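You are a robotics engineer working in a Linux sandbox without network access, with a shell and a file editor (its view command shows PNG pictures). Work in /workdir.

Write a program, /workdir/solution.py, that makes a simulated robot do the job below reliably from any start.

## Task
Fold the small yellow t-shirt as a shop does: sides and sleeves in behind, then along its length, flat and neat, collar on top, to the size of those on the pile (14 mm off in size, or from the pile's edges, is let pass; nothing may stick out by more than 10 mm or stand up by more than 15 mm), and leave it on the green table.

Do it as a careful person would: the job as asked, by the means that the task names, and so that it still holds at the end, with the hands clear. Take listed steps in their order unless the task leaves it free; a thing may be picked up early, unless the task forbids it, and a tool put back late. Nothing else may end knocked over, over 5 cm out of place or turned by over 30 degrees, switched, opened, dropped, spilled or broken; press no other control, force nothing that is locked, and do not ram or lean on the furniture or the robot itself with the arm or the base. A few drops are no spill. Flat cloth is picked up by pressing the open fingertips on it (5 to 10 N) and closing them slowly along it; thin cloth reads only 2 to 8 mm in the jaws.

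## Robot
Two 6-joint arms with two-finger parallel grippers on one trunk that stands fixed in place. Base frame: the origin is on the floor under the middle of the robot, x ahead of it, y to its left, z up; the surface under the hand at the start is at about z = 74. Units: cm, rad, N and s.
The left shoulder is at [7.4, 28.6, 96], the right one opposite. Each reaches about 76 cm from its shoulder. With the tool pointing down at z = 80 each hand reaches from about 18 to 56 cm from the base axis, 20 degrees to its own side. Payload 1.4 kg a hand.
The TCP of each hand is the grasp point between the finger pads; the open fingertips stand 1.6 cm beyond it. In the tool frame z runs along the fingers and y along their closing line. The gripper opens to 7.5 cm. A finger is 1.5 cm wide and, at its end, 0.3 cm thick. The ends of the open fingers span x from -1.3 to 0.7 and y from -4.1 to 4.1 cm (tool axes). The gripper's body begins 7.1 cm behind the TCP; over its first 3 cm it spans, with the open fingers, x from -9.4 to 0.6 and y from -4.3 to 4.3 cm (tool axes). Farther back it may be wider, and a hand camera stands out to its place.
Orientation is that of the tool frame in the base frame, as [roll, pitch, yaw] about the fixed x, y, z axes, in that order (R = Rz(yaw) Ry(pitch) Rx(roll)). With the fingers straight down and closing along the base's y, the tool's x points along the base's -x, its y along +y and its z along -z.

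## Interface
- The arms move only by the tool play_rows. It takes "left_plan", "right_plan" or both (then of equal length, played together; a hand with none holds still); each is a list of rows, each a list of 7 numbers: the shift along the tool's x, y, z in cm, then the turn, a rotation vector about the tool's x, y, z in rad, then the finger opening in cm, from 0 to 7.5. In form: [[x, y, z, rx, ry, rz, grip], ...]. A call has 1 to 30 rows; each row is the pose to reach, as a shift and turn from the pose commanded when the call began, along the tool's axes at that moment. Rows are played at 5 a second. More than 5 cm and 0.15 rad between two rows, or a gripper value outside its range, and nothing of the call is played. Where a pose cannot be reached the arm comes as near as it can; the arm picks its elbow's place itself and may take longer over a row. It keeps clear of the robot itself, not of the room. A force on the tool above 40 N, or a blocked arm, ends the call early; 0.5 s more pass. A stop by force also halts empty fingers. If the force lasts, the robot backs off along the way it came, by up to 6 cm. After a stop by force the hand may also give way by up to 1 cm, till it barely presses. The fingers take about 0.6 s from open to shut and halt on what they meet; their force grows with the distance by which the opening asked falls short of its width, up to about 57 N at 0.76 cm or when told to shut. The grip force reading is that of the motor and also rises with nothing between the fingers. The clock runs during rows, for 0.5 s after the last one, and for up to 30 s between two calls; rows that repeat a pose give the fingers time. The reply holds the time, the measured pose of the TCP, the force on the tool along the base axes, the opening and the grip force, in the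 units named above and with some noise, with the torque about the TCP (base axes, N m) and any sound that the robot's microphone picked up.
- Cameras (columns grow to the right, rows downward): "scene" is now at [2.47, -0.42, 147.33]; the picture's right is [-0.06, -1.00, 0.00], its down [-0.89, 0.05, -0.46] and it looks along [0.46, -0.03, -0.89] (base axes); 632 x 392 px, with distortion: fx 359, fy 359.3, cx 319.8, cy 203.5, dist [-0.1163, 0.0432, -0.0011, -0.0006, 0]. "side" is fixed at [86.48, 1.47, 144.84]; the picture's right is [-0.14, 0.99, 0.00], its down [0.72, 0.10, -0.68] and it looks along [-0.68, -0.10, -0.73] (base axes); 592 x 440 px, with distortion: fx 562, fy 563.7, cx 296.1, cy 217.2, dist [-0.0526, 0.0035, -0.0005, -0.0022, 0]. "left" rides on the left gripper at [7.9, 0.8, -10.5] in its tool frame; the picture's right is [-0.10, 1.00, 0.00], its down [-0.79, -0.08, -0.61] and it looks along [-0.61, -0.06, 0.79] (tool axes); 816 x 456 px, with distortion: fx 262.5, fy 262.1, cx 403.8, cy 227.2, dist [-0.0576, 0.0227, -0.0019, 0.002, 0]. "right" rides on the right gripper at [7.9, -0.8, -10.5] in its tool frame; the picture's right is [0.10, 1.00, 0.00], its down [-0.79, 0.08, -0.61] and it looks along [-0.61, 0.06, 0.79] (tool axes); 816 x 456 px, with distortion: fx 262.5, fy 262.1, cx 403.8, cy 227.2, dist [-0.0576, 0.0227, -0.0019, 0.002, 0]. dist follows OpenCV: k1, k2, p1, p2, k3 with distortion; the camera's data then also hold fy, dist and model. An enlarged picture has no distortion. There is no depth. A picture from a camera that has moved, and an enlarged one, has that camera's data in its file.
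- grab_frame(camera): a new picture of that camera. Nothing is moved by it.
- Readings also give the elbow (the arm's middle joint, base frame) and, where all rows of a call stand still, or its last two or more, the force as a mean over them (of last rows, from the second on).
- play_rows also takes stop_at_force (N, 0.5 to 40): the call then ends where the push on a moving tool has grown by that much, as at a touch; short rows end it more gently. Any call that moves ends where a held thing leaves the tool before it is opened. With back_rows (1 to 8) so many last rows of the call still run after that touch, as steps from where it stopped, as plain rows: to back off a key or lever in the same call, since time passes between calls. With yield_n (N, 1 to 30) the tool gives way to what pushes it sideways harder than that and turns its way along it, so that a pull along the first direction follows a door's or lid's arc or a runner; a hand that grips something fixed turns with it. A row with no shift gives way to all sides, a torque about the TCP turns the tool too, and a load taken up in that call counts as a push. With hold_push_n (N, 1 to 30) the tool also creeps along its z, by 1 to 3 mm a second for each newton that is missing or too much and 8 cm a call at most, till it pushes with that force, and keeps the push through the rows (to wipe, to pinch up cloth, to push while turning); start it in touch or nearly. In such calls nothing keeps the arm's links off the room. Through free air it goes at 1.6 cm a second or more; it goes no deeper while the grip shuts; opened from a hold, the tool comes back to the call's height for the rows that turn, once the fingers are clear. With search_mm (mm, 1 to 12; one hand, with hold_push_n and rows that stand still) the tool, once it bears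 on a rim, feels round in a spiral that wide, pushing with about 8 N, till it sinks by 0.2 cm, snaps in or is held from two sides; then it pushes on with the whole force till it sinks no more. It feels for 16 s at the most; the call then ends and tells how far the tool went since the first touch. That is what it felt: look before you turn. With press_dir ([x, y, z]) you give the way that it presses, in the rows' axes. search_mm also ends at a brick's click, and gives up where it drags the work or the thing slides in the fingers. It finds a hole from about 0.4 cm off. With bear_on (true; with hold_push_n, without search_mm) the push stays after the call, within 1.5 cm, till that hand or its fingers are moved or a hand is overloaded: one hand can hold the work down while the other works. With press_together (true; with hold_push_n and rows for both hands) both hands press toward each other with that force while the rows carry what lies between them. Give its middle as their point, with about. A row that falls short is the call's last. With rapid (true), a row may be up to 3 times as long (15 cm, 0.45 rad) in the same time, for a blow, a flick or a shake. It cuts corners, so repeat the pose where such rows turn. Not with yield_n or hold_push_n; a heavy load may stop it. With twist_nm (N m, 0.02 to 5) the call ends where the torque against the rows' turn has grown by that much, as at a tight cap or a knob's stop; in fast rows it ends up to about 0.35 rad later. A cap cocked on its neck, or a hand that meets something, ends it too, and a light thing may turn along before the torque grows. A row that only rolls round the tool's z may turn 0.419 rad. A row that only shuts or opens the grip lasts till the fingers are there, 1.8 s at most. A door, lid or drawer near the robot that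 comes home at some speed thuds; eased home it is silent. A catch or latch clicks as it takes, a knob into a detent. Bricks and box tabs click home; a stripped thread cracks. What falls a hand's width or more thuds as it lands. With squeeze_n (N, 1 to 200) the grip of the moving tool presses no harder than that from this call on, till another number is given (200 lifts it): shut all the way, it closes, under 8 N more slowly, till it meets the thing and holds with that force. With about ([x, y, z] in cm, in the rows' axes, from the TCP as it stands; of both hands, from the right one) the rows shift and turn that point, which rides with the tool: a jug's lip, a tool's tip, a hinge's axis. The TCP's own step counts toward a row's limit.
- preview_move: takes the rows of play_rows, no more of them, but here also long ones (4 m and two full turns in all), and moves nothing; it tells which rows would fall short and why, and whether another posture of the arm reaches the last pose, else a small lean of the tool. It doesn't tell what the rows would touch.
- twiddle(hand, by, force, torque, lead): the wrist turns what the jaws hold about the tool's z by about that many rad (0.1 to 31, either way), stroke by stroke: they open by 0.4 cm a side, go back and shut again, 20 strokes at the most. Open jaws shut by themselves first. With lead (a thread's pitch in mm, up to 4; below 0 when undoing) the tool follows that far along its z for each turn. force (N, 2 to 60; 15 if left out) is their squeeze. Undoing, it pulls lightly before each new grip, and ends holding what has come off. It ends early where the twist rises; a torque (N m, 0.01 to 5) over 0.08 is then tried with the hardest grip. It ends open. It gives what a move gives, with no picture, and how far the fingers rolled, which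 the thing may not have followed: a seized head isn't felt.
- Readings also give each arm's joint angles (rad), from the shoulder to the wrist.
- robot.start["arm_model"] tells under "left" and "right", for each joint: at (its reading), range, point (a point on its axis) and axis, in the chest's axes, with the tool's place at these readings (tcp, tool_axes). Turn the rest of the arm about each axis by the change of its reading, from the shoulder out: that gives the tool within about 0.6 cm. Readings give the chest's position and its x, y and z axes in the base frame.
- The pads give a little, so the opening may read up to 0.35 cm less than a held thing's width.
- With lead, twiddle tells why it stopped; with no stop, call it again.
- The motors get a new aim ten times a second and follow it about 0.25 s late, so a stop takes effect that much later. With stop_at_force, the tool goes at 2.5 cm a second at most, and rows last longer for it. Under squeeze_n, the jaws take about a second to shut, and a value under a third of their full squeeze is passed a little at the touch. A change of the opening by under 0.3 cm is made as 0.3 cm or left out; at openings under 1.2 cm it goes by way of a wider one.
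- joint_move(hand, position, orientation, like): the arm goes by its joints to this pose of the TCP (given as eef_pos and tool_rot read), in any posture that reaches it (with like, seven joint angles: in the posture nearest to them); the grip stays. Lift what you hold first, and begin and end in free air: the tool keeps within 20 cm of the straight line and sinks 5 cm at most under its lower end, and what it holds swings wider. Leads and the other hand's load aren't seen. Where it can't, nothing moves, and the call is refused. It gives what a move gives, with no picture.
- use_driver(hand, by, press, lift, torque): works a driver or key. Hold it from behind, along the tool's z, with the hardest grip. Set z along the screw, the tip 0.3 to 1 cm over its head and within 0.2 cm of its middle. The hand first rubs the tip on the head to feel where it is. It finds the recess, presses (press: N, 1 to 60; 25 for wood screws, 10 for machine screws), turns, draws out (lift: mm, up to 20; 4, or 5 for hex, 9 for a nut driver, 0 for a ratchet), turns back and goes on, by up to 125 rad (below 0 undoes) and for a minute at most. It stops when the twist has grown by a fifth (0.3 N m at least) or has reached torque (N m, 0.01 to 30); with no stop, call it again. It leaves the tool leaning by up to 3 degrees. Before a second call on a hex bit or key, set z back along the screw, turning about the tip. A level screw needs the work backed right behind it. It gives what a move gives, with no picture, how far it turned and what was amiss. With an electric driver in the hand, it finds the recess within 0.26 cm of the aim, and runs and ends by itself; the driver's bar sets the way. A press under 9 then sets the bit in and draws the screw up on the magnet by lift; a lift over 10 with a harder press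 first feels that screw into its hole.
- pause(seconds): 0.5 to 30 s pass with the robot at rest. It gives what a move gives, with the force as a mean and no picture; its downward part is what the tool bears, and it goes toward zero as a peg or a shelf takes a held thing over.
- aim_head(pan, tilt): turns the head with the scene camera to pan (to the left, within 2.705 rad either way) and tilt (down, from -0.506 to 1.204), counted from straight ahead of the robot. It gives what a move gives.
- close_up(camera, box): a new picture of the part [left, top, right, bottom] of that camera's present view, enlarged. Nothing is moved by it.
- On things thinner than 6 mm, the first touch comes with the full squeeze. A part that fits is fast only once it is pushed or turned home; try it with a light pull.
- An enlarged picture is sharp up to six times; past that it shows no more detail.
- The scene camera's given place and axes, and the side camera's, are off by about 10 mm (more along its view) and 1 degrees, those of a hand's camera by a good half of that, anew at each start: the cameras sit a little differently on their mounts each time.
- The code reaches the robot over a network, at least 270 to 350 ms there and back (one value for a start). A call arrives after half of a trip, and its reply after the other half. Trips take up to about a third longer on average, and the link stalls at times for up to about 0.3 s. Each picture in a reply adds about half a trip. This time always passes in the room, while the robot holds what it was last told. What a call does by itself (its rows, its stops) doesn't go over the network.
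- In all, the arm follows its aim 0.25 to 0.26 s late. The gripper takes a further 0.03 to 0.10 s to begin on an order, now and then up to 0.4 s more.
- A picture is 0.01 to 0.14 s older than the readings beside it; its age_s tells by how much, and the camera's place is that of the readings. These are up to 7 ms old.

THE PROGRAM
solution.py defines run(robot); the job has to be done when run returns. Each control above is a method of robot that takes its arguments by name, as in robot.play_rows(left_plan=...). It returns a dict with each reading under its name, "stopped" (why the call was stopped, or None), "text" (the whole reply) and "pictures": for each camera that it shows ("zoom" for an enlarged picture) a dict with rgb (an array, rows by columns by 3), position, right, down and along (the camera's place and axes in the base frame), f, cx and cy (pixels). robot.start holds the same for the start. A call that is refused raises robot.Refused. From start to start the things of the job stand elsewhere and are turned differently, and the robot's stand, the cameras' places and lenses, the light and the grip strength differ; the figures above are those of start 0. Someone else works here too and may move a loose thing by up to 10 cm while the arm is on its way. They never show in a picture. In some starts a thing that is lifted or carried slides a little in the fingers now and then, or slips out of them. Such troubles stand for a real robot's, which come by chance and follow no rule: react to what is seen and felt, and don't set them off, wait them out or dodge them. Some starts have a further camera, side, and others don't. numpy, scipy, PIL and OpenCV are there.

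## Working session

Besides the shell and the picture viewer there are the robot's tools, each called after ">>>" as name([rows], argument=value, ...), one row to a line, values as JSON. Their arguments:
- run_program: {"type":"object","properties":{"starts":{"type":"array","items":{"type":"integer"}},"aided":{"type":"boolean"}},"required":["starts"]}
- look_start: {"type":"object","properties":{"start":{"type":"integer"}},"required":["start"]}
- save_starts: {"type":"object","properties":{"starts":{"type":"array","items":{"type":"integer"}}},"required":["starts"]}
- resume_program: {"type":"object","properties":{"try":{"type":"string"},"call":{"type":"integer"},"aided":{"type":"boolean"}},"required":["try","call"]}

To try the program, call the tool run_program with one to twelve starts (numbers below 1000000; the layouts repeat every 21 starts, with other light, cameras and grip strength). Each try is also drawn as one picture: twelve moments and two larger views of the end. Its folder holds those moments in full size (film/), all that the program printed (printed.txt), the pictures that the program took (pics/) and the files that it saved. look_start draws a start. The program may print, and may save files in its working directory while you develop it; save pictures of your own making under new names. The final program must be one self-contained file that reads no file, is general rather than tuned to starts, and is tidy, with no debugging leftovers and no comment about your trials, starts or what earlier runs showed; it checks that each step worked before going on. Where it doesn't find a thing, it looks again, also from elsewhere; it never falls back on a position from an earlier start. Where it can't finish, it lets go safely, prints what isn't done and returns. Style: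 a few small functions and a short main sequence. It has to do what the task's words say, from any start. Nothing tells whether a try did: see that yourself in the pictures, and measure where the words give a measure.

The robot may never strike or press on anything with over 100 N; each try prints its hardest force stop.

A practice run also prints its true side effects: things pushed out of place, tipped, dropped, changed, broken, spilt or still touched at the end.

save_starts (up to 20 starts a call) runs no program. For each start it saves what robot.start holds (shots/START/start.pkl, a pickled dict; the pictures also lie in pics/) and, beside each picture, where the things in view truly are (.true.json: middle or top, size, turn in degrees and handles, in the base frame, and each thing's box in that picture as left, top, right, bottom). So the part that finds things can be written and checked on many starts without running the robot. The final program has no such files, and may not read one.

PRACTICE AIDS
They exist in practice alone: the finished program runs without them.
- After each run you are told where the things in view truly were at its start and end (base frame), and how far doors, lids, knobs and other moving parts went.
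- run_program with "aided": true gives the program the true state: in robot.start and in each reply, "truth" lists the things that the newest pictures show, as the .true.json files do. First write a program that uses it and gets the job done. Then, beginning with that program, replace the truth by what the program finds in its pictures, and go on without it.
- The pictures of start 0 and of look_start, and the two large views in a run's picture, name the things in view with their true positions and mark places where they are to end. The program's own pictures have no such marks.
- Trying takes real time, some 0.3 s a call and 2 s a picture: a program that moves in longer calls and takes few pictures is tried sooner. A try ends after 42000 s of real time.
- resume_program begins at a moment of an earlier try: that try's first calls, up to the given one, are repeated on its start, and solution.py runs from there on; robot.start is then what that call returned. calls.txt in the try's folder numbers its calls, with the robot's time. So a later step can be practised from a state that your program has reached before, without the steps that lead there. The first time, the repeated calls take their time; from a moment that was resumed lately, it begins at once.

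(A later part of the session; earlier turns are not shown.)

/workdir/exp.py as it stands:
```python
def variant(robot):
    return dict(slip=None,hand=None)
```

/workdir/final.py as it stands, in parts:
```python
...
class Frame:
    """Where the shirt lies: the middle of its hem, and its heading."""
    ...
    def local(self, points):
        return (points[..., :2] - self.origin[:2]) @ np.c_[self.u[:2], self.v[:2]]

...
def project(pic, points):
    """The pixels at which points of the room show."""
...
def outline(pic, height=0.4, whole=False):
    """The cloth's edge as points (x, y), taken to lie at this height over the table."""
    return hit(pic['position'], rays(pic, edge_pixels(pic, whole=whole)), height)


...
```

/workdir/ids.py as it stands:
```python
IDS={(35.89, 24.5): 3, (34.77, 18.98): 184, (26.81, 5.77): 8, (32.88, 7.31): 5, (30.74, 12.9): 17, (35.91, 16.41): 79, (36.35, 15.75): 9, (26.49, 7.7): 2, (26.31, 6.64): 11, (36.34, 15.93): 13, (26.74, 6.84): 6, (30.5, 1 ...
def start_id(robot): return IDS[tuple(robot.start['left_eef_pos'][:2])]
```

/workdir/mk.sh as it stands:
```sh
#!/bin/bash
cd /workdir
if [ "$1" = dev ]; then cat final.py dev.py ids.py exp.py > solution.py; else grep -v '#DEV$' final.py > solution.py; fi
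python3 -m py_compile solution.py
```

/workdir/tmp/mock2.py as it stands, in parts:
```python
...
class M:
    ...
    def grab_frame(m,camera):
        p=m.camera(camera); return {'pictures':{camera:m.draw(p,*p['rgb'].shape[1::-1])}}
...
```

>>> run_program(starts=[20,1092,1093,1095,1097,1099,1101,1103,1105,1107,1108,1110])

```text
start 20: the program ran to its end; ended at 273 s after 151 calls; force stops 0; side effects: none; picture: runs/028_start20/film.png
truly, at the start (base frame, cm): green table top [64.0, -25.0, 74.0], turned -90.0 degrees; small yellow t-shirt middle [56.5, -15.6, 74.2], its own corners (two of the hem, then the upper outer ends) [[39.6, -30.7, 74.2], [37.1, -3.9, 74.5], [63.3, 6.1, 74.3], [67.1, -35.6, 74.3]], the middle of its top edge [72.5, -14.1, 74.2], 100% lying open; folded teal t-shirt middle [49.0, -54.3, 77.0], turned -120.0 degrees
truly, at the end (base frame, cm): green table top [64.0, -25.0, 74.0], turned -90.0 degrees; small yellow t-shirt middle [46.5, -3.2, 75.2], its own corners (two of the hem, then the upper outer ends) [[37.0, -8.8, 74.7], [37.3, 2.6, 74.6], [45.9, -6.8, 75.1], [45.1, 0.1, 75.4]], the middle of its top edge [38.9, -3.4, 74.6], 29% lying open; folded teal t-shirt middle [49.0, -54.3, 77.0], turned -120.0 degrees; folded white t-shirt middle [49.2, -55.5, 75.0], turned -122.0 degrees
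Folded to 17.2 x 16.5 cm.

start 1092: the program ran to its end; ended at 355 s after 193 calls; force stops 0; side effects: none; picture: runs/028_start1092/film.png
truly, at the start (base frame, cm): green table top [64.0, -30.0, 74.0], turned -90.0 degrees; small yellow t-shirt middle [52.1, -21.9, 74.2], its own corners (two of the hem, then the upper outer ends) [[35.4, -37.2, 74.2], [32.5, -10.4, 74.5], [58.6, -0.2, 74.3], [63.0, -41.7, 74.3]], the middle of its top edge [68.1, -20.2, 74.2], 100% lying open
truly, at the end (base frame, cm): green table top [64.0, -30.0, 74.0], turned -90.0 degrees; small yellow t-shirt middle [45.7, -2.1, 75.3], its own corners (two of the hem, then the upper outer ends) [[36.6, -7.8, 74.7], [36.2, 2.8, 74.7], [44.8, -0.3, 74.5], [44.1, -0.7, 75.5]], the middle of its top edge [38.1, -3.1, 74.7], 29% lying open; folded teal t-shirt middle [41.4, -57.4, 77.0], turned -83.0 degrees; folded white t-shirt middle [42.6, -57.6, 75.0], turned -85.0 degrees
Looking again: the cloth slipped from the fingers.
Folded to 17.4 x 16.4 cm.

start 1093: the program ran to its end; ended at 276 s after 153 calls; force stops 0; side effects: none; picture: runs/028_start1093/film.png
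truly, at the start (base frame, cm): green table top [59.0, -30.0, 74.0], turned -90.0 degrees; small yellow t-shirt middle [46.5, -22.3, 74.2], its own corners (two of the hem, then the upper outer ends) [[30.6, -38.5, 74.2], [26.4, -11.9, 74.5], [51.8, -0.3, 74.3], [58.4, -41.6, 74.3]], the middle of its top edge [62.3, -19.8, 74.2], 100% lying open
truly, at the end (base frame, cm): green table top [59.0, -30.0, 74.0], turned -90.0 degrees; small yellow t-shirt middle [47.5, -1.6, 75.1], its own corners (two of the hem, then the upper outer ends) [[37.8, -6.5, 74.7], [38.4, 3.7, 74.6], [46.6, -4.8, 74.9], [46.0, 2.3, 75.8]], the middle of its top edge [40.4, -3.5, 75.1], 29% lying open; folded teal t-shirt middle [48.2, -60.0, 77.0], turned -94.0 degrees; folded white t-shirt middle [49.0, -61.3, 75.0], turned -96.0 degrees
Folded to 17.7 x 16.4 cm.

start 1095: the program ran to its end; ended at 271 s after 154 calls; force stops 0; side effects: none; picture: runs/028_start1095/film.png
truly, at the start (base frame, cm): green table top [64.0, -20.0, 74.0], turned -90.0 degrees; small yellow t-shirt middle [52.7, -7.8, 74.2], its own corners (two of the hem, then the upper outer ends) [[33.0, -19.0, 74.2], [36.2, 7.7, 74.5], [63.9, 11.9, 74.3], [58.9, -29.7, 74.3]], the middle of its top edge [68.6, -9.8, 74.2], 100% lying open; folded teal t-shirt middle [50.2, -47.1, 77.0], turned -120.0 degrees
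truly, at the end (base frame, cm): green table top [64.0, -20.0, 74.0], turned -90.0 degrees; small yellow t-shirt middle [47.6, -2.6, 75.3], its own corners (two of the hem, then the upper outer ends) [[38.4, -8.9, 74.7], [38.3, 2.4, 74.6], [47.7, -2.4, 74.5], [46.6, -0.2, 75.6]], the middle of its top edge [40.5, -3.5, 74.6], 29% lying open; folded teal t-shirt middle [50.2, -47.1, 77.0], turned -120.0 degrees; folded white t-shirt middle [50.5, -48.2, 75.0], turned -123.0 degrees
Folded to 17.3 x 16.8 cm.

start 1097: the program ran to its end; ended at 254 s after 146 calls; force stops 0; side effects: none; picture: runs/028_start1097/film.png
truly, at the start (base frame, cm): green table top [69.0, -30.0, 74.0], turned -90.0 degrees; small yellow t-shirt middle [57.2, -22.2, 74.2], its own corners (two of the hem, then the upper outer ends) [[40.0, -37.0, 74.2], [38.0, -10.1, 74.5], [64.3, -0.7, 74.3], [67.5, -42.4, 74.3]], the middle of its top edge [73.2, -21.0, 74.2], 100% lying open
truly, at the end (base frame, cm): green table top [69.0, -30.0, 74.0], turned -90.0 degrees; small yellow t-shirt middle [45.2, -0.9, 75.1], its own corners (two of the hem, then the upper outer ends) [[36.1, -1.8, 75.4], [36.3, 2.0, 75.6], [46.9, -3.2, 74.8], [43.7, 3.9, 75.4]], the middle of its top edge [37.3, -0.8, 75.0], 27% lying open; folded teal t-shirt middle [49.2, -58.6, 77.0], turned -105.0 degrees; folded white t-shirt middle [49.7, -60.4, 75.0], turned -107.0 degrees
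Folded to 16.8 x 15.6 cm.

start 1099: the program ran to its end; ended at 272 s after 151 calls; force stops 0; side effects: none; picture: runs/028_start1099/film.png
truly, at the start (base frame, cm): green table top [64.0, -20.0, 74.0], turned -90.0 degrees; small yellow t-shirt middle [51.5, -11.9, 74.2], its own corners (two of the hem, then the upper outer ends) [[33.7, -25.9, 74.2], [32.8, 1.0, 74.5], [59.6, 9.3, 74.3], [60.9, -32.5, 74.3]], the middle of its top edge [67.5, -11.4, 74.2], 100% lying open
truly, at the end (base frame, cm): green table top [64.0, -20.0, 74.0], turned -90.0 degrees; small yellow t-shirt middle [46.5, 1.8, 75.2], its own corners (two of the hem, then the upper outer ends) [[37.6, -4.8, 74.7], [37.0, 6.7, 74.7], [49.3, 1.3, 74.5], [44.5, 5.8, 76.2]], the middle of its top edge [39.0, 1.3, 74.6], 28% lying open; folded teal t-shirt middle [46.0, -50.9, 77.0], turned -116.0 degrees; folded white t-shirt middle [46.3, -52.2, 75.0], turned -118.0 degrees
Folded to 17.2 x 16.2 cm.

start 1101: the program ran to its end; ended at 264 s after 148 calls; force stops 0; side effects: none; picture: runs/028_start1101/film.png
truly, at the start (base frame, cm): green table top [64.0, -25.0, 74.0], turned -90.0 degrees; small yellow t-shirt middle [52.7, -15.9, 74.2], its own corners (two of the hem, then the upper outer ends) [[34.5, -29.4, 74.2], [34.4, -2.5, 74.5], [61.4, 5.0, 74.3], [61.5, -36.8, 74.3]], the middle of its top edge [68.7, -15.8, 74.2], 100% lying open
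truly, at the end (base frame, cm): green table top [64.0, -25.0, 74.0], turned -90.0 degrees; small yellow t-shirt middle [46.6, -1.1, 75.2], its own corners (two of the hem, then the upper outer ends) [[37.1, -5.8, 74.7], [37.7, 4.9, 74.7], [46.0, -2.2, 74.5], [45.8, 1.7, 74.9]], the middle of its top edge [38.9, -1.8, 74.7], 29% lying open; folded teal t-shirt middle [46.3, -55.8, 77.0], turned -54.0 degrees; folded white t-shirt middle [47.3, -56.1, 75.0], turned -57.0 degrees
Folded to 17.1 x 16.8 cm.

start 1103: the program ran to its end; ended at 274 s after 156 calls; force stops 0; side effects: none; picture: runs/028_start1103/film.png
truly, at the start (base frame, cm): green table top [69.0, -30.0, 74.0], turned -90.0 degrees; small yellow t-shirt middle [55.9, -21.4, 74.2], its own corners (two of the hem, then the upper outer ends) [[40.6, -38.1, 74.2], [35.5, -11.7, 74.5], [60.6, 0.8, 74.3], [68.5, -40.3, 74.3]], the middle of its top edge [71.7, -18.4, 74.2], 100% lying open; folded teal t-shirt middle [47.9, -51.8, 77.0], turned -85.0 degrees; folded white t-shirt middle [49.1, -52.3, 75.0], turned -87.0 degrees
truly, at the end (base frame, cm): green table top [69.0, -30.0, 74.0], turned -90.0 degrees; small yellow t-shirt middle [46.1, -0.9, 75.2], its own corners (two of the hem, then the upper outer ends) [[36.5, -5.1, 74.7], [36.2, 2.9, 74.6], [47.2, -4.2, 74.9], [44.7, 4.0, 75.7]], the middle of its top edge [38.8, -0.9, 74.8], 28% lying open; folded teal t-shirt middle [47.9, -51.8, 77.0], turned -85.0 degrees; folded white t-shirt middle [49.1, -52.3, 75.0], turned -87.0 degrees
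Folded to 17.4 x 15.6 cm.

start 1105: the program ran to its end; ended at 278 s after 151 calls; force stops 0; side effects: none; picture: runs/028_start1105/film.png
truly, at the start (base frame, cm): green table top [64.0, -20.0, 74.0], turned -90.0 degrees; small yellow t-shirt middle [54.9, -9.4, 74.2], its own corners (two of the hem, then the upper outer ends) [[35.6, -21.4, 74.2], [37.8, 5.4, 74.5], [65.2, 10.7, 74.3], [62.0, -31.0, 74.3]], the middle of its top edge [70.9, -10.7, 74.2], 100% lying open
truly, at the end (base frame, cm): green table top [64.0, -20.0, 74.0], turned -90.0 degrees; small yellow t-shirt middle [46.5, -1.3, 75.2], its own corners (two of the hem, then the upper outer ends) [[36.5, -6.4, 74.7], [37.2, 5.0, 75.2], [48.6, -1.2, 74.5], [44.5, 0.8, 75.8]], the middle of its top edge [39.1, -1.4, 74.6], 30% lying open; folded teal t-shirt middle [55.6, -51.1, 77.0], turned -79.0 degrees; folded white t-shirt middle [56.7, -51.1, 75.0], turned -81.0 degrees
Folded to 17.4 x 17.3 cm.

start 1107: the program ran to its end; ended at 270 s after 152 calls; force stops 0; side effects: none; picture: runs/028_start1107/film.png
truly, at the start (base frame, cm): green table top [59.0, -20.0, 74.0], turned -90.0 degrees; small yellow t-shirt middle [45.2, -10.2, 74.2], its own corners (two of the hem, then the upper outer ends) [[28.9, -25.9, 74.2], [25.4, 0.8, 74.5], [51.1, 11.7, 74.3], [56.6, -29.7, 74.3]], the middle of its top edge [61.1, -8.1, 74.2], 100% lying open; folded teal t-shirt middle [38.4, -41.5, 77.0], turned -92.0 degrees; folded white t-shirt middle [39.2, -42.6, 75.0], turned -94.0 degrees
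truly, at the end (base frame, cm): green table top [59.0, -20.0, 74.0], turned -90.0 degrees; small yellow t-shirt middle [43.3, -0.4, 75.1], its own corners (two of the hem, then the upper outer ends) [[33.2, -5.0, 74.7], [33.6, 4.8, 74.7], [45.2, -2.5, 74.7], [42.0, 4.0, 75.7]], the middle of its top edge [36.1, -1.5, 74.8], 28% lying open; folded teal t-shirt middle [38.4, -41.5, 77.0], turned -92.0 degrees; folded white t-shirt middle [39.2, -42.6, 75.0], turned -94.0 degrees
Folded to 17.7 x 15.8 cm.

start 1108: the program ran to its end; ended at 287 s after 159 calls; force stops 0; side effects: none; picture: runs/028_start1108/film.png
truly, at the start (base frame, cm): green table top [64.0, -20.0, 74.0], turned -90.0 degrees; small yellow t-shirt middle [50.0, -11.8, 74.2], its own corners (two of the hem, then the upper outer ends) [[31.6, -25.1, 74.2], [31.9, 1.9, 74.5], [59.0, 9.0, 74.3], [58.5, -32.8, 74.3]], the middle of its top edge [66.0, -12.0, 74.2], 100% lying open
truly, at the end (base frame, cm): green table top [64.0, -20.0, 74.0], turned -90.0 degrees; small yellow t-shirt middle [42.8, -2.3, 75.2], its own corners (two of the hem, then the upper outer ends) [[33.3, -8.7, 74.8], [32.5, 1.4, 74.6], [42.3, -1.7, 74.6], [43.8, -1.8, 75.1]], the middle of its top edge [35.7, -2.2, 74.6], 30% lying open; folded teal t-shirt middle [49.3, -50.8, 77.0], turned -101.0 degrees; folded white t-shirt middle [49.9, -52.6, 75.0], turned -104.0 degrees
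Folded to 17.5 x 16.5 cm.

start 1110: the program ran to its end; ended at 282 s after 155 calls; force stops 0; side effects: none; picture: runs/028_start1110/film.png
truly, at the start (base frame, cm): green table top [64.0, -15.0, 74.0], turned -90.0 degrees; small yellow t-shirt middle [53.3, -7.4, 74.2], its own corners (two of the hem, then the upper outer ends) [[34.7, -20.3, 74.2], [35.5, 6.6, 74.5], [62.7, 13.2, 74.3], [61.4, -28.6, 74.3]], the middle of its top edge [69.3, -7.9, 74.2], 100% lying open; folded teal t-shirt middle [43.8, -46.0, 77.0], turned -85.0 degrees
truly, at the end (base frame, cm): green table top [64.0, -15.0, 74.0], turned -90.0 degrees; small yellow t-shirt middle [46.2, -3.0, 75.2], its own corners (two of the hem, then the upper outer ends) [[36.5, -5.2, 74.7], [37.0, 0.8, 74.7], [47.0, -5.6, 74.9], [44.6, 1.5, 75.8]], the middle of its top edge [38.9, -3.7, 75.3], 28% lying open; folded teal t-shirt middle [43.8, -46.0, 77.0], turned -85.0 degrees; folded white t-shirt middle [44.9, -46.5, 75.0], turned -87.0 degrees
Folded to 17.7 x 15.7 cm.
```

```bash
cd /workdir && ls runs/028_start20 runs/028_start20/film && ls runs/028_start20/pics | tail -6 && python3 -c "
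import cv2;print(cv2.imread('runs/028_start20/film.png').shape)"
```

```text
runs/028_start20:
calls.txt
film
film.png
pics
printed.txt
solution.py

runs/028_start20/film:
00_0s.png
01_19s.png
02_38s.png
03_57s.png
04_76s.png
05_96s.png
06_115s.png
07_141s.png
08_174s.png
09_207s.png
10_240s.png
11_273s.png
179_scene.json
179_scene.png
180_zoom.json
180_zoom.png
181_zoom.json
181_zoom.png
(1000, 1280, 3)
```

View /workdir/runs/028_start20/film.png

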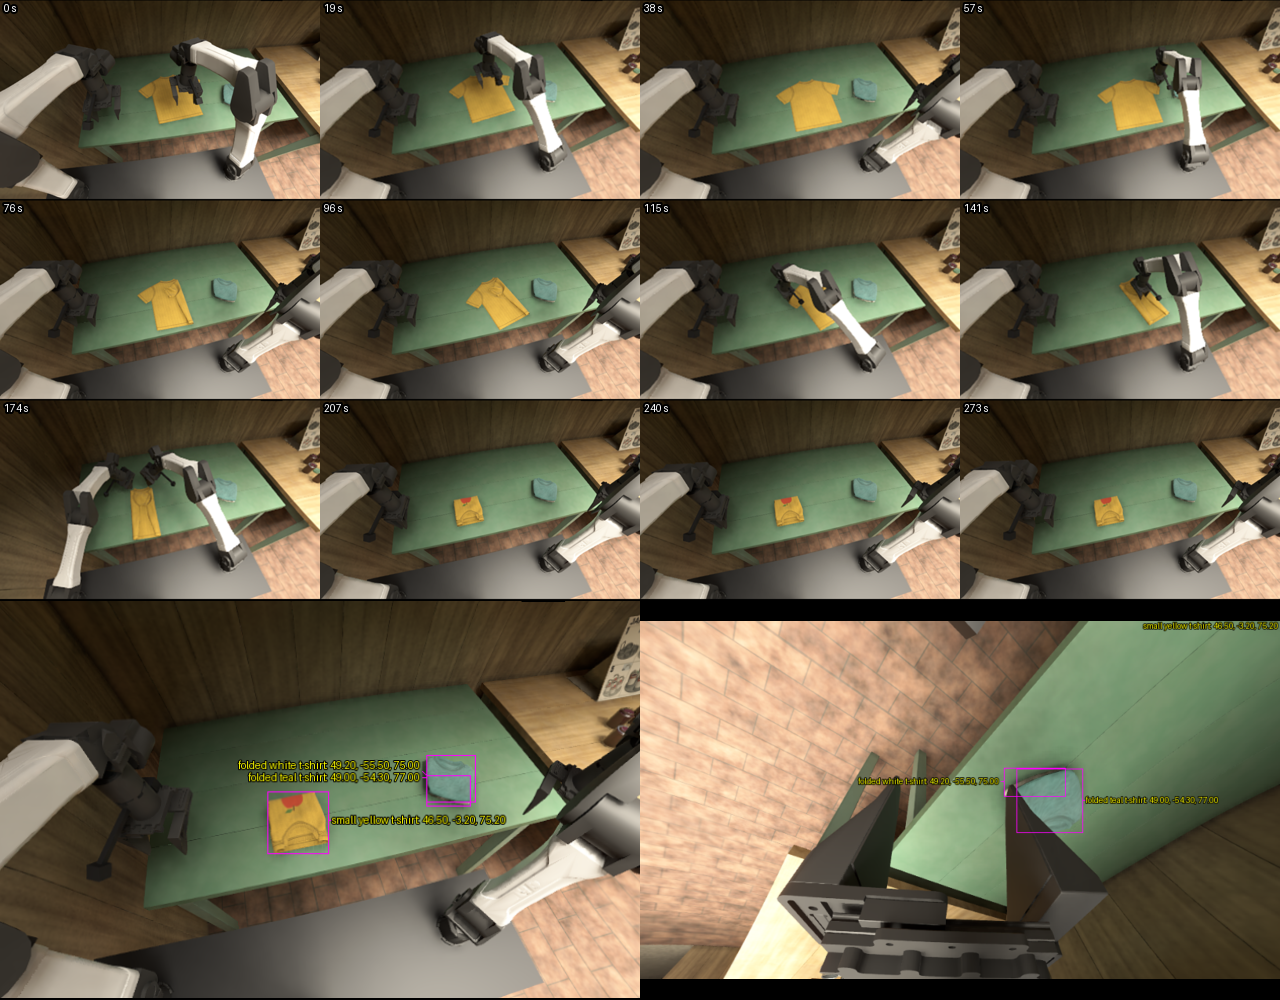

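```bash
cd /workdir && cat runs/028_start20/pics/181_zoom.json | head -c 700; echo; cat > tmp/fin.py <<'E'
"""sheet of the last close-up of each try, rectified (plane 1 cm over the table), with the min-area rectangle"""
import sys,glob,json,cv2,numpy as np
sys.path.insert(0,'/workdir'); import solution as S
def load(f):
    j=json.load(open(f)); j={k:(np.array(v,float) if isinstance(v,list) else v) for k,v in j.items()}
    j['rgb']=cv2.imread(f[:-5]+'.png')[...,::-1].copy(); return j
tiles=[]
for d in sorted(glob.glob(f'runs/{sys.argv[1]}_start*'),key=lambda d:int(d.split('start')[1])):
    p=load(sorted(glob.glob(d+'/pics/*_zoom.json'))[-1])
    P=S.outline(p,1.0,whole=True); c,(w,h),ang=cv2.minAreaRect(P.astype(np.float32)); th=np.radians((ang+45)%90-45)
    F=S.Frame(*c,th); Q=F.local(P); s=np.arange(12,-12,-0.06); A,B=np.meshgrid(s,s,indexing='ij')
    G=F.origin+A[...,None]*F.u+B[...,None]*F.v+[0,0,1.0]
    im=cv2.remap(p['rgb'],S.project(p,G).astype(np.float32),None,cv2.INTER_CUBIC)[...,::-1].copy()
    im=cv2.convertScaleAbs(im,alpha=200/np.percentile(im,97))
    px=lambda a,b:(int((12-b)/.06),int((12-a)/.06))
    cv2.rectangle(im,px(8.9,8.15),px(-8.9,-8.15),(255,255,255),1)
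    # how far the outline's extreme stands beyond each side's median line
    out=[]
    for k,sg in((0,1),(0,-1),(1,1),(1,-1)):
        m=(sg*Q[:,k]>5.5)&(np.abs(Q[:,1-k])<6.5); out.append((sg*Q[:,k]).max()-np.median(sg*Q[m,k]) if m.sum()>5 else np.nan)
    n=d.split('start')[1]; print(n,'box',np.ptp(Q,axis=0).round(1),'beyond side line far/near/left/right',np.round(out,1))
    cv2.putText(im,n,(4,18),0,.6,(255,255,255),2); tiles.append(im)
while len(tiles)%4: tiles.append(0*tiles[0])
cv2.imwrite('tmp/a.png',np.vstack([np.hstack(tiles[i:i+4]) for i in range(0,len(tiles),4)]))
E
python3 tmp/fin.py 028
```

```text
{"position": [2.91, -1.75, 147.93], "right": [-0.227, -0.9739, 0.0], "down": [-0.8244, 0.1922, -0.5324], "along": [0.5185, -0.1208, -0.8465], "f": 1018.6, "cx": 403.0, "cy": 119.8, "age_s": 0.026}
20 box [18.2 16.6] beyond side line far/near/left/right [0.2 0.1 0.2 0.4]
1092 box [18. 16.] beyond side line far/near/left/right [0.8 0.1 0.1 0.3]
1093 box [18.6 16.4] beyond side line far/near/left/right [0.6 0.1 0.1 0.5]
1095 box [17.7 16.3] beyond side line far/near/left/right [0.1 0.1 0.3 0.3]
1097 box [18.6 16.1] beyond side line far/near/left/right [0.2 0.1 0.1 0.5]
1099 box [18.4 16.3] beyond side line far/near/left/right [0.3 0.3 0.3 0.1]
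1101 box [18.2 17. ] beyond side line far/near/left/right [0.1 0.1 0.1 0.4]
1103 box [18.  15.5] beyond side line far/near/left/right [0.1 0.1 0.4 0.2]
1105 box [18.2 17.3] beyond side line far/near/left/right [0.3 0.1 0.2 0.5]
1107 box [18.7 15.8] beyond side line far/near/left/right [0.3 0.2 0.1 0.4]
1108 box [18.6 16.8] beyond side line far/near/left/right [0.1 0.  0.2 0.3]
1110 box [18.9 15.9] beyond side line far/near/left/right [0.1 0.4 0.1 0.3]
```

View /workdir/tmp/a.png

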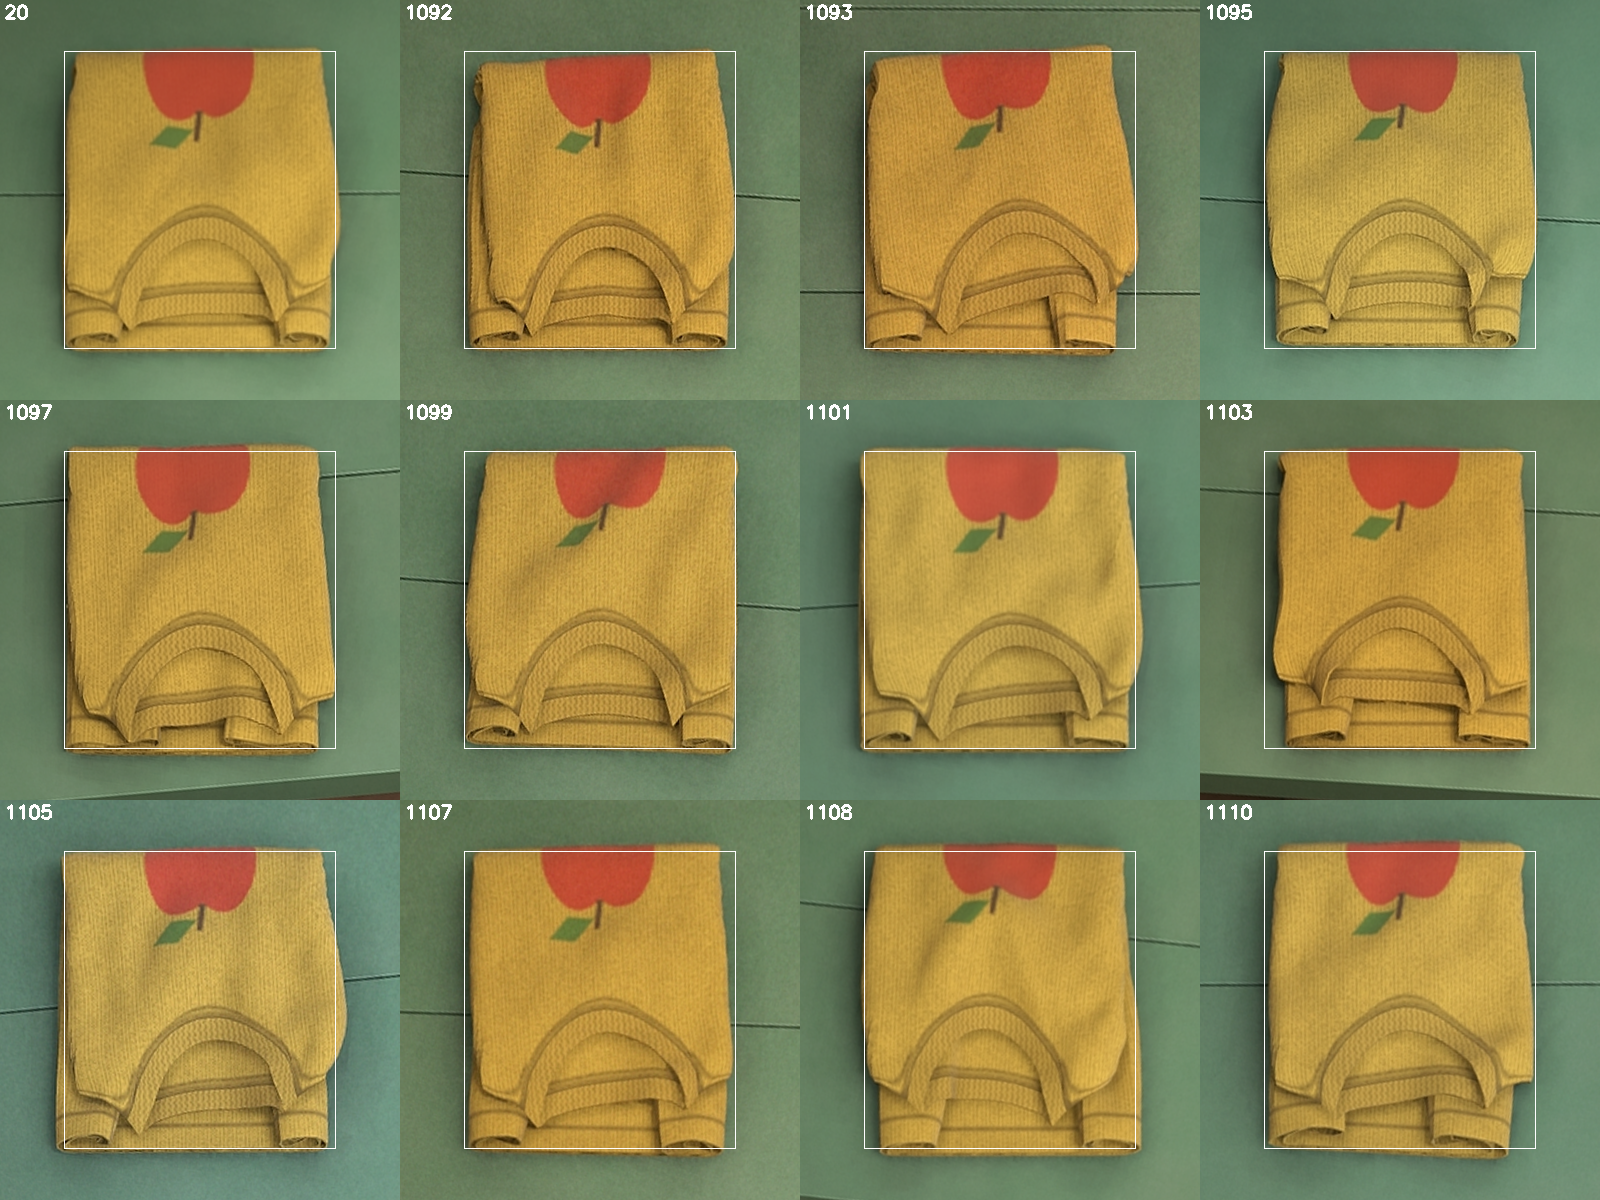

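```bash
cd /workdir && tail -3 runs/028_start1101/calls.txt | cut -c1-200; for d in runs/028_start*; do echo -n "$d "; tail -1 $d/calls.txt | cut -c1-60; done; cmp solution.py runs/028_start20/solution.py && cp solution.py tmp/solution_028.py && cat > solution.py <<'E'
def run(robot):
    for thing in robot.grab_frame(camera='scene')['truth']:
        if 'shirt' in thing['name']:
            print({k: v for k, v in thing.items() if k != 'box'})
E
```

```text
146 262.4 s grab_frame
147 262.8 s close_up
148 263.4 s close_up
runs/028_start1092 193 354.6 s close_up
runs/028_start1093 153 275.5 s close_up
runs/028_start1095 154 270.6 s close_up
runs/028_start1097 146 253.4 s close_up
runs/028_start1099 151 271.8 s close_up
runs/028_start1101 148 263.4 s close_up
runs/028_start1103 156 273.6 s close_up
runs/028_start1105 151 277.9 s close_up
runs/028_start1107 152 269.6 s close_up
runs/028_start1108 159 286.5 s close_up
runs/028_start1110 155 281.3 s close_up
runs/028_start20 151 272.6 s close_up
```

>>> resume_program(try="028_start1101", call=148, aided=true)

```text
start 1101: the program ran to its end; ended at 264 s after 1 calls; force stops 0; side effects: none; picture: runs/029_start1101/film.png
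truly, at the start (base frame, cm): green table top [64.0, -25.0, 74.0], turned -90.0 degrees; small yellow t-shirt middle [52.7, -15.9, 74.2], its own corners (two of the hem, then the upper outer ends) [[34.5, -29.4, 74.2], [34.4, -2.5, 74.5], [61.4, 5.0, 74.3], [61.5, -36.8, 74.3]], the middle of its top edge [68.7, -15.8, 74.2], 100% lying open
truly, at the end (base frame, cm): green table top [64.0, -25.0, 74.0], turned -90.0 degrees; small yellow t-shirt middle [46.6, -1.1, 75.2], its own corners (two of the hem, then the upper outer ends) [[37.1, -5.8, 74.7], [37.7, 4.9, 74.7], [46.0, -2.2, 74.5], [45.8, 1.7, 74.9]], the middle of its top edge [38.9, -1.8, 74.7], 29% lying open; folded teal t-shirt middle [46.3, -55.8, 77.0], turned -54.0 degrees; folded white t-shirt middle [47.3, -56.1, 75.0], turned -57.0 degrees
{'name': 'small yellow t-shirt', 'centre': [46.6, -1.1, 75.2], 'corners': [[37.6, 7.5, 74.4], [36.6, -8.0, 74.2], [53.6, -9.0, 74.7], [53.9, 6.2, 76.2]], 'top_z': 76.8, 'own_corners': [[37.1, -5.8, 74.7], [37.7, 4.9, 74.7], [46.0, -2.2, 74.5], [45.8, 1.7, 74.9]], 'lies_open': 0.29, 'neck': [38.9, -1.8, 74.7]}
{'name': 'folded teal t-shirt', 'centre': [46.3, -55.8, 77.0], 'size': [16.3, 17.8, 2.0], 'yaw': -54.0, 'tilt': 0, 'foot_top_z': [76.0, 78.0]}
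{'name': 'folded white t-shirt', 'centre': [47.3, -56.1, 75.0], 'size': [16.3, 17.8, 2.0], 'yaw': -57.0, 'tilt': 0, 'foot_top_z': [73.8, 76.2]}
```

>>> resume_program(try="028_start1108", call=159, aided=true)

```text
start 1108: the program ran to its end; ended at 287 s after 1 calls; force stops 0; side effects: none; picture: runs/030_start1108/film.png
truly, at the start (base frame, cm): green table top [64.0, -20.0, 74.0], turned -90.0 degrees; small yellow t-shirt middle [50.0, -11.8, 74.2], its own corners (two of the hem, then the upper outer ends) [[31.6, -25.1, 74.2], [31.9, 1.9, 74.5], [59.0, 9.0, 74.3], [58.5, -32.8, 74.3]], the middle of its top edge [66.0, -12.0, 74.2], 100% lying open
truly, at the end (base frame, cm): green table top [64.0, -20.0, 74.0], turned -90.0 degrees; small yellow t-shirt middle [42.8, -2.3, 75.2], its own corners (two of the hem, then the upper outer ends) [[33.3, -8.7, 74.8], [32.5, 1.4, 74.6], [42.3, -1.7, 74.6], [43.8, -1.8, 75.1]], the middle of its top edge [35.7, -2.2, 74.6], 30% lying open; folded teal t-shirt middle [49.3, -50.8, 77.0], turned -101.0 degrees; folded white t-shirt middle [49.9, -52.6, 75.0], turned -104.0 degrees
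{'name': 'small yellow t-shirt', 'centre': [42.8, -2.3, 75.2], 'corners': [[49.4, 5.6, 74.6], [31.9, 3.5, 75.2], [33.6, -11.8, 74.9], [50.3, -9.0, 74.9]], 'top_z': 77.2, 'own_corners': [[33.3, -8.7, 74.8], [32.5, 1.4, 74.6], [42.3, -1.7, 74.6], [43.8, -1.8, 75.1]], 'lies_open': 0.3, 'neck': [35.7, -2.2, 74.6]}
{'name': 'folded teal t-shirt', 'centre': [49.3, -50.8, 77.0], 'size': [16.3, 17.8, 2.0], 'yaw': -101.0, 'tilt': 0, 'foot_top_z': [76.0, 78.0]}
{'name': 'folded white t-shirt', 'centre': [49.9, -52.6, 75.0], 'size': [16.3, 17.8, 2.0], 'yaw': -104.0, 'tilt': 0, 'foot_top_z': [73.8, 76.2]}
```

```bash
ls -la --time-style=full-iso /workdir/runs | tail -4
```

```text
drwxr-xr-x   4 agent agent  4096 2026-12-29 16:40:21.088389468 +0000 028_start1110
drwxr-xr-x   4 agent agent  4096 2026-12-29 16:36:25.112380843 +0000 028_start20
drwxr-xr-x   4 agent agent  4096 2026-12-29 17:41:20.432523214 +0000 029_start1101
drwxr-xr-x   4 agent agent  4096 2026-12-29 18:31:04.712632287 +0000 030_start1108
```

```bash
cd /workdir; cat solution.py; grep -v '#DEV$' final.py | cmp - tmp/solution_028.py && cmp tmp/solution_028.py runs/028_start20/solution.py && echo "tested program is safe in tmp/solution_028.py"; ls runs | tail -4
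```

```text
def run(robot):
    for thing in robot.grab_frame(camera='scene')['truth']:
        if 'shirt' in thing['name']:
            print({k: v for k, v in thing.items() if k != 'box'})
tested program is safe in tmp/solution_028.py
028_start1110
028_start20
029_start1101
030_start1108
```

>>> resume_program(try="028_start1105", call=151, aided=true)

```text
start 1105: the program ran to its end; ended at 279 s after 1 calls; force stops 0; side effects: none; picture: runs/031_start1105/film.png
truly, at the start (base frame, cm): green table top [64.0, -20.0, 74.0], turned -90.0 degrees; small yellow t-shirt middle [54.9, -9.4, 74.2], its own corners (two of the hem, then the upper outer ends) [[35.6, -21.4, 74.2], [37.8, 5.4, 74.5], [65.2, 10.7, 74.3], [62.0, -31.0, 74.3]], the middle of its top edge [70.9, -10.7, 74.2], 100% lying open
truly, at the end (base frame, cm): green table top [64.0, -20.0, 74.0], turned -90.0 degrees; small yellow t-shirt middle [46.5, -1.3, 75.2], its own corners (two of the hem, then the upper outer ends) [[36.5, -6.4, 74.7], [37.2, 5.0, 75.2], [48.6, -1.2, 74.5], [44.5, 0.8, 75.8]], the middle of its top edge [39.1, -1.4, 74.6], 30% lying open; folded teal t-shirt middle [55.6, -51.1, 77.0], turned -79.0 degrees; folded white t-shirt middle [56.7, -51.1, 75.0], turned -81.0 degrees
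{'name': 'small yellow t-shirt', 'centre': [46.5, -1.3, 75.2], 'corners': [[37.6, 8.0, 75.2], [36.1, -8.0, 75.2], [53.4, -9.3, 75.5], [54.1, 6.0, 76.1]], 'top_z': 77.1, 'own_corners': [[36.5, -6.4, 74.7], [37.2, 5.0, 75.2], [48.6, -1.2, 74.5], [44.5, 0.8, 75.8]], 'lies_open': 0.3, 'neck': [39.1, -1.4, 74.6]}
{'name': 'folded teal t-shirt', 'centre': [55.6, -51.1, 77.0], 'size': [16.3, 17.8, 2.0], 'yaw': -79.0, 'tilt': 0, 'foot_top_z': [76.0, 78.0]}
{'name': 'folded white t-shirt', 'centre': [56.7, -51.1, 75.0], 'size': [16.3, 17.8, 2.0], 'yaw': -81.0, 'tilt': 0, 'foot_top_z': [73.8, 76.2]}
```

>>> resume_program(try="028_start1097", call=146, aided=true)

```text
start 1097: the program ran to its end; ended at 254 s after 1 calls; force stops 0; side effects: none; picture: runs/032_start1097/film.png
truly, at the start (base frame, cm): green table top [69.0, -30.0, 74.0], turned -90.0 degrees; small yellow t-shirt middle [57.2, -22.2, 74.2], its own corners (two of the hem, then the upper outer ends) [[40.0, -37.0, 74.2], [38.0, -10.1, 74.5], [64.3, -0.7, 74.3], [67.5, -42.4, 74.3]], the middle of its top edge [73.2, -21.0, 74.2], 100% lying open
truly, at the end (base frame, cm): green table top [69.0, -30.0, 74.0], turned -90.0 degrees; small yellow t-shirt middle [45.2, -0.9, 75.1], its own corners (two of the hem, then the upper outer ends) [[36.1, -1.8, 75.4], [36.3, 2.0, 75.6], [46.9, -3.2, 74.8], [43.7, 3.9, 75.4]], the middle of its top edge [37.3, -0.8, 75.0], 27% lying open; folded teal t-shirt middle [49.2, -58.6, 77.0], turned -105.0 degrees; folded white t-shirt middle [49.7, -60.4, 75.0], turned -107.0 degrees
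{'name': 'small yellow t-shirt', 'centre': [45.2, -0.9, 75.1], 'corners': [[36.7, 7.4, 74.2], [35.4, -7.1, 74.2], [52.3, -8.6, 74.7], [53.3, 5.8, 74.9]], 'top_z': 76.7, 'own_corners': [[36.1, -1.8, 75.4], [36.3, 2.0, 75.6], [46.9, -3.2, 74.8], [43.7, 3.9, 75.4]], 'lies_open': 0.27, 'neck': [37.3, -0.8, 75.0]}
{'name': 'folded teal t-shirt', 'centre': [49.2, -58.6, 77.0], 'size': [16.3, 17.8, 2.0], 'yaw': -105.0, 'tilt': 0, 'foot_top_z': [76.0, 78.0]}
{'name': 'folded white t-shirt', 'centre': [49.7, -60.4, 75.0], 'size': [16.3, 17.8, 2.0], 'yaw': -107.0, 'tilt': 0, 'foot_top_z': [73.8, 76.2]}
```

>>> resume_program(try="028_start1099", call=151, aided=true)

```text
start 1099: the program ran to its end; ended at 273 s after 1 calls; force stops 0; side effects: none; picture: runs/033_start1099/film.png
truly, at the start (base frame, cm): green table top [64.0, -20.0, 74.0], turned -90.0 degrees; small yellow t-shirt middle [51.5, -11.9, 74.2], its own corners (two of the hem, then the upper outer ends) [[33.7, -25.9, 74.2], [32.8, 1.0, 74.5], [59.6, 9.3, 74.3], [60.9, -32.5, 74.3]], the middle of its top edge [67.5, -11.4, 74.2], 100% lying open
truly, at the end (base frame, cm): green table top [64.0, -20.0, 74.0], turned -90.0 degrees; small yellow t-shirt middle [46.5, 1.8, 75.2], its own corners (two of the hem, then the upper outer ends) [[37.6, -4.8, 74.7], [37.0, 6.7, 74.7], [49.3, 1.3, 74.5], [44.5, 5.8, 76.2]], the middle of its top edge [39.0, 1.3, 74.6], 28% lying open; folded teal t-shirt middle [46.0, -50.9, 77.0], turned -116.0 degrees; folded white t-shirt middle [46.3, -52.2, 75.0], turned -118.0 degrees
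{'name': 'small yellow t-shirt', 'centre': [46.5, 1.8, 75.2], 'corners': [[53.3, 9.2, 74.5], [36.8, 9.2, 74.5], [37.4, -6.4, 75.2], [54.1, -5.0, 76.4]], 'top_z': 77.1, 'own_corners': [[37.6, -4.8, 74.7], [37.0, 6.7, 74.7], [49.3, 1.3, 74.5], [44.5, 5.8, 76.2]], 'lies_open': 0.28, 'neck': [39.0, 1.3, 74.6]}
{'name': 'folded teal t-shirt', 'centre': [46.0, -50.9, 77.0], 'size': [16.3, 17.8, 2.0], 'yaw': -116.0, 'tilt': 0, 'foot_top_z': [76.0, 78.0]}
{'name': 'folded white t-shirt', 'centre': [46.3, -52.2, 75.0], 'size': [16.3, 17.8, 2.0], 'yaw': -118.0, 'tilt': 0, 'foot_top_z': [73.8, 76.2]}
```

>>> resume_program(try="028_start1095", call=154, aided=true)

```text
start 1095: the program ran to its end; ended at 271 s after 1 calls; force stops 0; side effects: none; picture: runs/034_start1095/film.png
truly, at the start (base frame, cm): green table top [64.0, -20.0, 74.0], turned -90.0 degrees; small yellow t-shirt middle [52.7, -7.8, 74.2], its own corners (two of the hem, then the upper outer ends) [[33.0, -19.0, 74.2], [36.2, 7.7, 74.5], [63.9, 11.9, 74.3], [58.9, -29.7, 74.3]], the middle of its top edge [68.6, -9.8, 74.2], 100% lying open; folded teal t-shirt middle [50.2, -47.1, 77.0], turned -120.0 degrees
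truly, at the end (base frame, cm): green table top [64.0, -20.0, 74.0], turned -90.0 degrees; small yellow t-shirt middle [47.6, -2.6, 75.3], its own corners (two of the hem, then the upper outer ends) [[38.4, -8.9, 74.7], [38.3, 2.4, 74.6], [47.7, -2.4, 74.5], [46.6, -0.2, 75.6]], the middle of its top edge [40.5, -3.5, 74.6], 29% lying open; folded teal t-shirt middle [50.2, -47.1, 77.0], turned -120.0 degrees; folded white t-shirt middle [50.5, -48.2, 75.0], turned -123.0 degrees
{'name': 'small yellow t-shirt', 'centre': [47.6, -2.6, 75.3], 'corners': [[54.5, 5.0, 74.7], [37.5, 4.1, 74.6], [38.3, -10.6, 75.1], [55.6, -9.6, 75.4]], 'top_z': 77.0, 'own_corners': [[38.4, -8.9, 74.7], [38.3, 2.4, 74.6], [47.7, -2.4, 74.5], [46.6, -0.2, 75.6]], 'lies_open': 0.29, 'neck': [40.5, -3.5, 74.6]}
{'name': 'folded teal t-shirt', 'centre': [50.2, -47.1, 77.0], 'size': [16.3, 17.8, 2.0], 'yaw': -120.0, 'tilt': 0, 'foot_top_z': [76.0, 78.0]}
{'name': 'folded white t-shirt', 'centre': [50.5, -48.2, 75.0], 'size': [16.3, 17.8, 2.0], 'yaw': -123.0, 'tilt': 0, 'foot_top_z': [73.8, 76.2]}
```

>>> resume_program(try="028_start1093", call=153, aided=true)

```text
start 1093: the program ran to its end; ended at 276 s after 1 calls; force stops 0; side effects: none; picture: runs/035_start1093/film.png
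truly, at the start (base frame, cm): green table top [59.0, -30.0, 74.0], turned -90.0 degrees; small yellow t-shirt middle [46.5, -22.3, 74.2], its own corners (two of the hem, then the upper outer ends) [[30.6, -38.5, 74.2], [26.4, -11.9, 74.5], [51.8, -0.3, 74.3], [58.4, -41.6, 74.3]], the middle of its top edge [62.3, -19.8, 74.2], 100% lying open
truly, at the end (base frame, cm): green table top [59.0, -30.0, 74.0], turned -90.0 degrees; small yellow t-shirt middle [47.5, -1.6, 75.1], its own corners (two of the hem, then the upper outer ends) [[37.8, -6.5, 74.7], [38.4, 3.7, 74.6], [46.6, -4.8, 74.9], [46.0, 2.3, 75.8]], the middle of its top edge [40.4, -3.5, 75.1], 29% lying open; folded teal t-shirt middle [48.2, -60.0, 77.0], turned -94.0 degrees; folded white t-shirt middle [49.0, -61.3, 75.0], turned -96.0 degrees
{'name': 'small yellow t-shirt', 'centre': [47.5, -1.6, 75.1], 'corners': [[54.3, 5.7, 75.0], [37.8, 5.8, 75.1], [37.6, -8.9, 75.2], [54.9, -8.6, 75.2]], 'top_z': 77.1, 'own_corners': [[37.8, -6.5, 74.7], [38.4, 3.7, 74.6], [46.6, -4.8, 74.9], [46.0, 2.3, 75.8]], 'lies_open': 0.29, 'neck': [40.4, -3.5, 75.1]}
{'name': 'folded teal t-shirt', 'centre': [48.2, -60.0, 77.0], 'size': [16.3, 17.8, 2.0], 'yaw': -94.0, 'tilt': 0, 'foot_top_z': [76.0, 78.0]}
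{'name': 'folded white t-shirt', 'centre': [49.0, -61.3, 75.0], 'size': [16.3, 17.8, 2.0], 'yaw': -96.0, 'tilt': 0, 'foot_top_z': [73.8, 76.2]}
```

>>> resume_program(try="028_start1103", call=156, aided=true)

```text
start 1103: the program ran to its end; ended at 274 s after 1 calls; force stops 0; side effects: none; picture: runs/036_start1103/film.png
truly, at the start (base frame, cm): green table top [69.0, -30.0, 74.0], turned -90.0 degrees; small yellow t-shirt middle [55.9, -21.4, 74.2], its own corners (two of the hem, then the upper outer ends) [[40.6, -38.1, 74.2], [35.5, -11.7, 74.5], [60.6, 0.8, 74.3], [68.5, -40.3, 74.3]], the middle of its top edge [71.7, -18.4, 74.2], 100% lying open; folded teal t-shirt middle [47.9, -51.8, 77.0], turned -85.0 degrees; folded white t-shirt middle [49.1, -52.3, 75.0], turned -87.0 degrees
truly, at the end (base frame, cm): green table top [69.0, -30.0, 74.0], turned -90.0 degrees; small yellow t-shirt middle [46.1, -0.9, 75.2], its own corners (two of the hem, then the upper outer ends) [[36.5, -5.1, 74.7], [36.2, 2.9, 74.6], [47.2, -4.2, 74.9], [44.7, 4.0, 75.7]], the middle of its top edge [38.8, -0.9, 74.8], 28% lying open; folded teal t-shirt middle [47.9, -51.8, 77.0], turned -85.0 degrees; folded white t-shirt middle [49.1, -52.3, 75.0], turned -87.0 degrees
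{'name': 'small yellow t-shirt', 'centre': [46.1, -0.9, 75.2], 'corners': [[53.0, 6.8, 75.1], [35.8, 5.5, 74.2], [36.6, -9.0, 74.2], [53.5, -7.7, 74.6]], 'top_z': 76.9, 'own_corners': [[36.5, -5.1, 74.7], [36.2, 2.9, 74.6], [47.2, -4.2, 74.9], [44.7, 4.0, 75.7]], 'lies_open': 0.28, 'neck': [38.8, -0.9, 74.8]}
{'name': 'folded teal t-shirt', 'centre': [47.9, -51.8, 77.0], 'size': [16.3, 17.8, 2.0], 'yaw': -85.0, 'tilt': 0, 'foot_top_z': [76.0, 78.0]}
{'name': 'folded white t-shirt', 'centre': [49.1, -52.3, 75.0], 'size': [16.3, 17.8, 2.0], 'yaw': -87.0, 'tilt': 0, 'foot_top_z': [73.8, 76.2]}
```

>>> resume_program(try="028_start1107", call=152, aided=true)

```text
start 1107: the program ran to its end; ended at 270 s after 1 calls; force stops 0; side effects: none; picture: runs/037_start1107/film.png
truly, at the start (base frame, cm): green table top [59.0, -20.0, 74.0], turned -90.0 degrees; small yellow t-shirt middle [45.2, -10.2, 74.2], its own corners (two of the hem, then the upper outer ends) [[28.9, -25.9, 74.2], [25.4, 0.8, 74.5], [51.1, 11.7, 74.3], [56.6, -29.7, 74.3]], the middle of its top edge [61.1, -8.1, 74.2], 100% lying open; folded teal t-shirt middle [38.4, -41.5, 77.0], turned -92.0 degrees; folded white t-shirt middle [39.2, -42.6, 75.0], turned -94.0 degrees
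truly, at the end (base frame, cm): green table top [59.0, -20.0, 74.0], turned -90.0 degrees; small yellow t-shirt middle [43.3, -0.4, 75.1], its own corners (two of the hem, then the upper outer ends) [[33.2, -5.0, 74.7], [33.6, 4.8, 74.7], [45.2, -2.5, 74.7], [42.0, 4.0, 75.7]], the middle of its top edge [36.1, -1.5, 74.8], 28% lying open; folded teal t-shirt middle [38.4, -41.5, 77.0], turned -92.0 degrees; folded white t-shirt middle [39.2, -42.6, 75.0], turned -94.0 degrees
{'name': 'small yellow t-shirt', 'centre': [43.3, -0.4, 75.1], 'corners': [[50.3, 7.2, 75.3], [33.2, 6.8, 75.2], [33.4, -8.3, 75.1], [51.2, -7.3, 75.3]], 'top_z': 76.8, 'own_corners': [[33.2, -5.0, 74.7], [33.6, 4.8, 74.7], [45.2, -2.5, 74.7], [42.0, 4.0, 75.7]], 'lies_open': 0.28, 'neck': [36.1, -1.5, 74.8]}
{'name': 'folded teal t-shirt', 'centre': [38.4, -41.5, 77.0], 'size': [16.3, 17.8, 2.0], 'yaw': -92.0, 'tilt': 0, 'foot_top_z': [76.0, 78.0]}
{'name': 'folded white t-shirt', 'centre': [39.2, -42.6, 75.0], 'size': [16.3, 17.8, 2.0], 'yaw': -94.0, 'tilt': 0, 'foot_top_z': [73.8, 76.2]}
```

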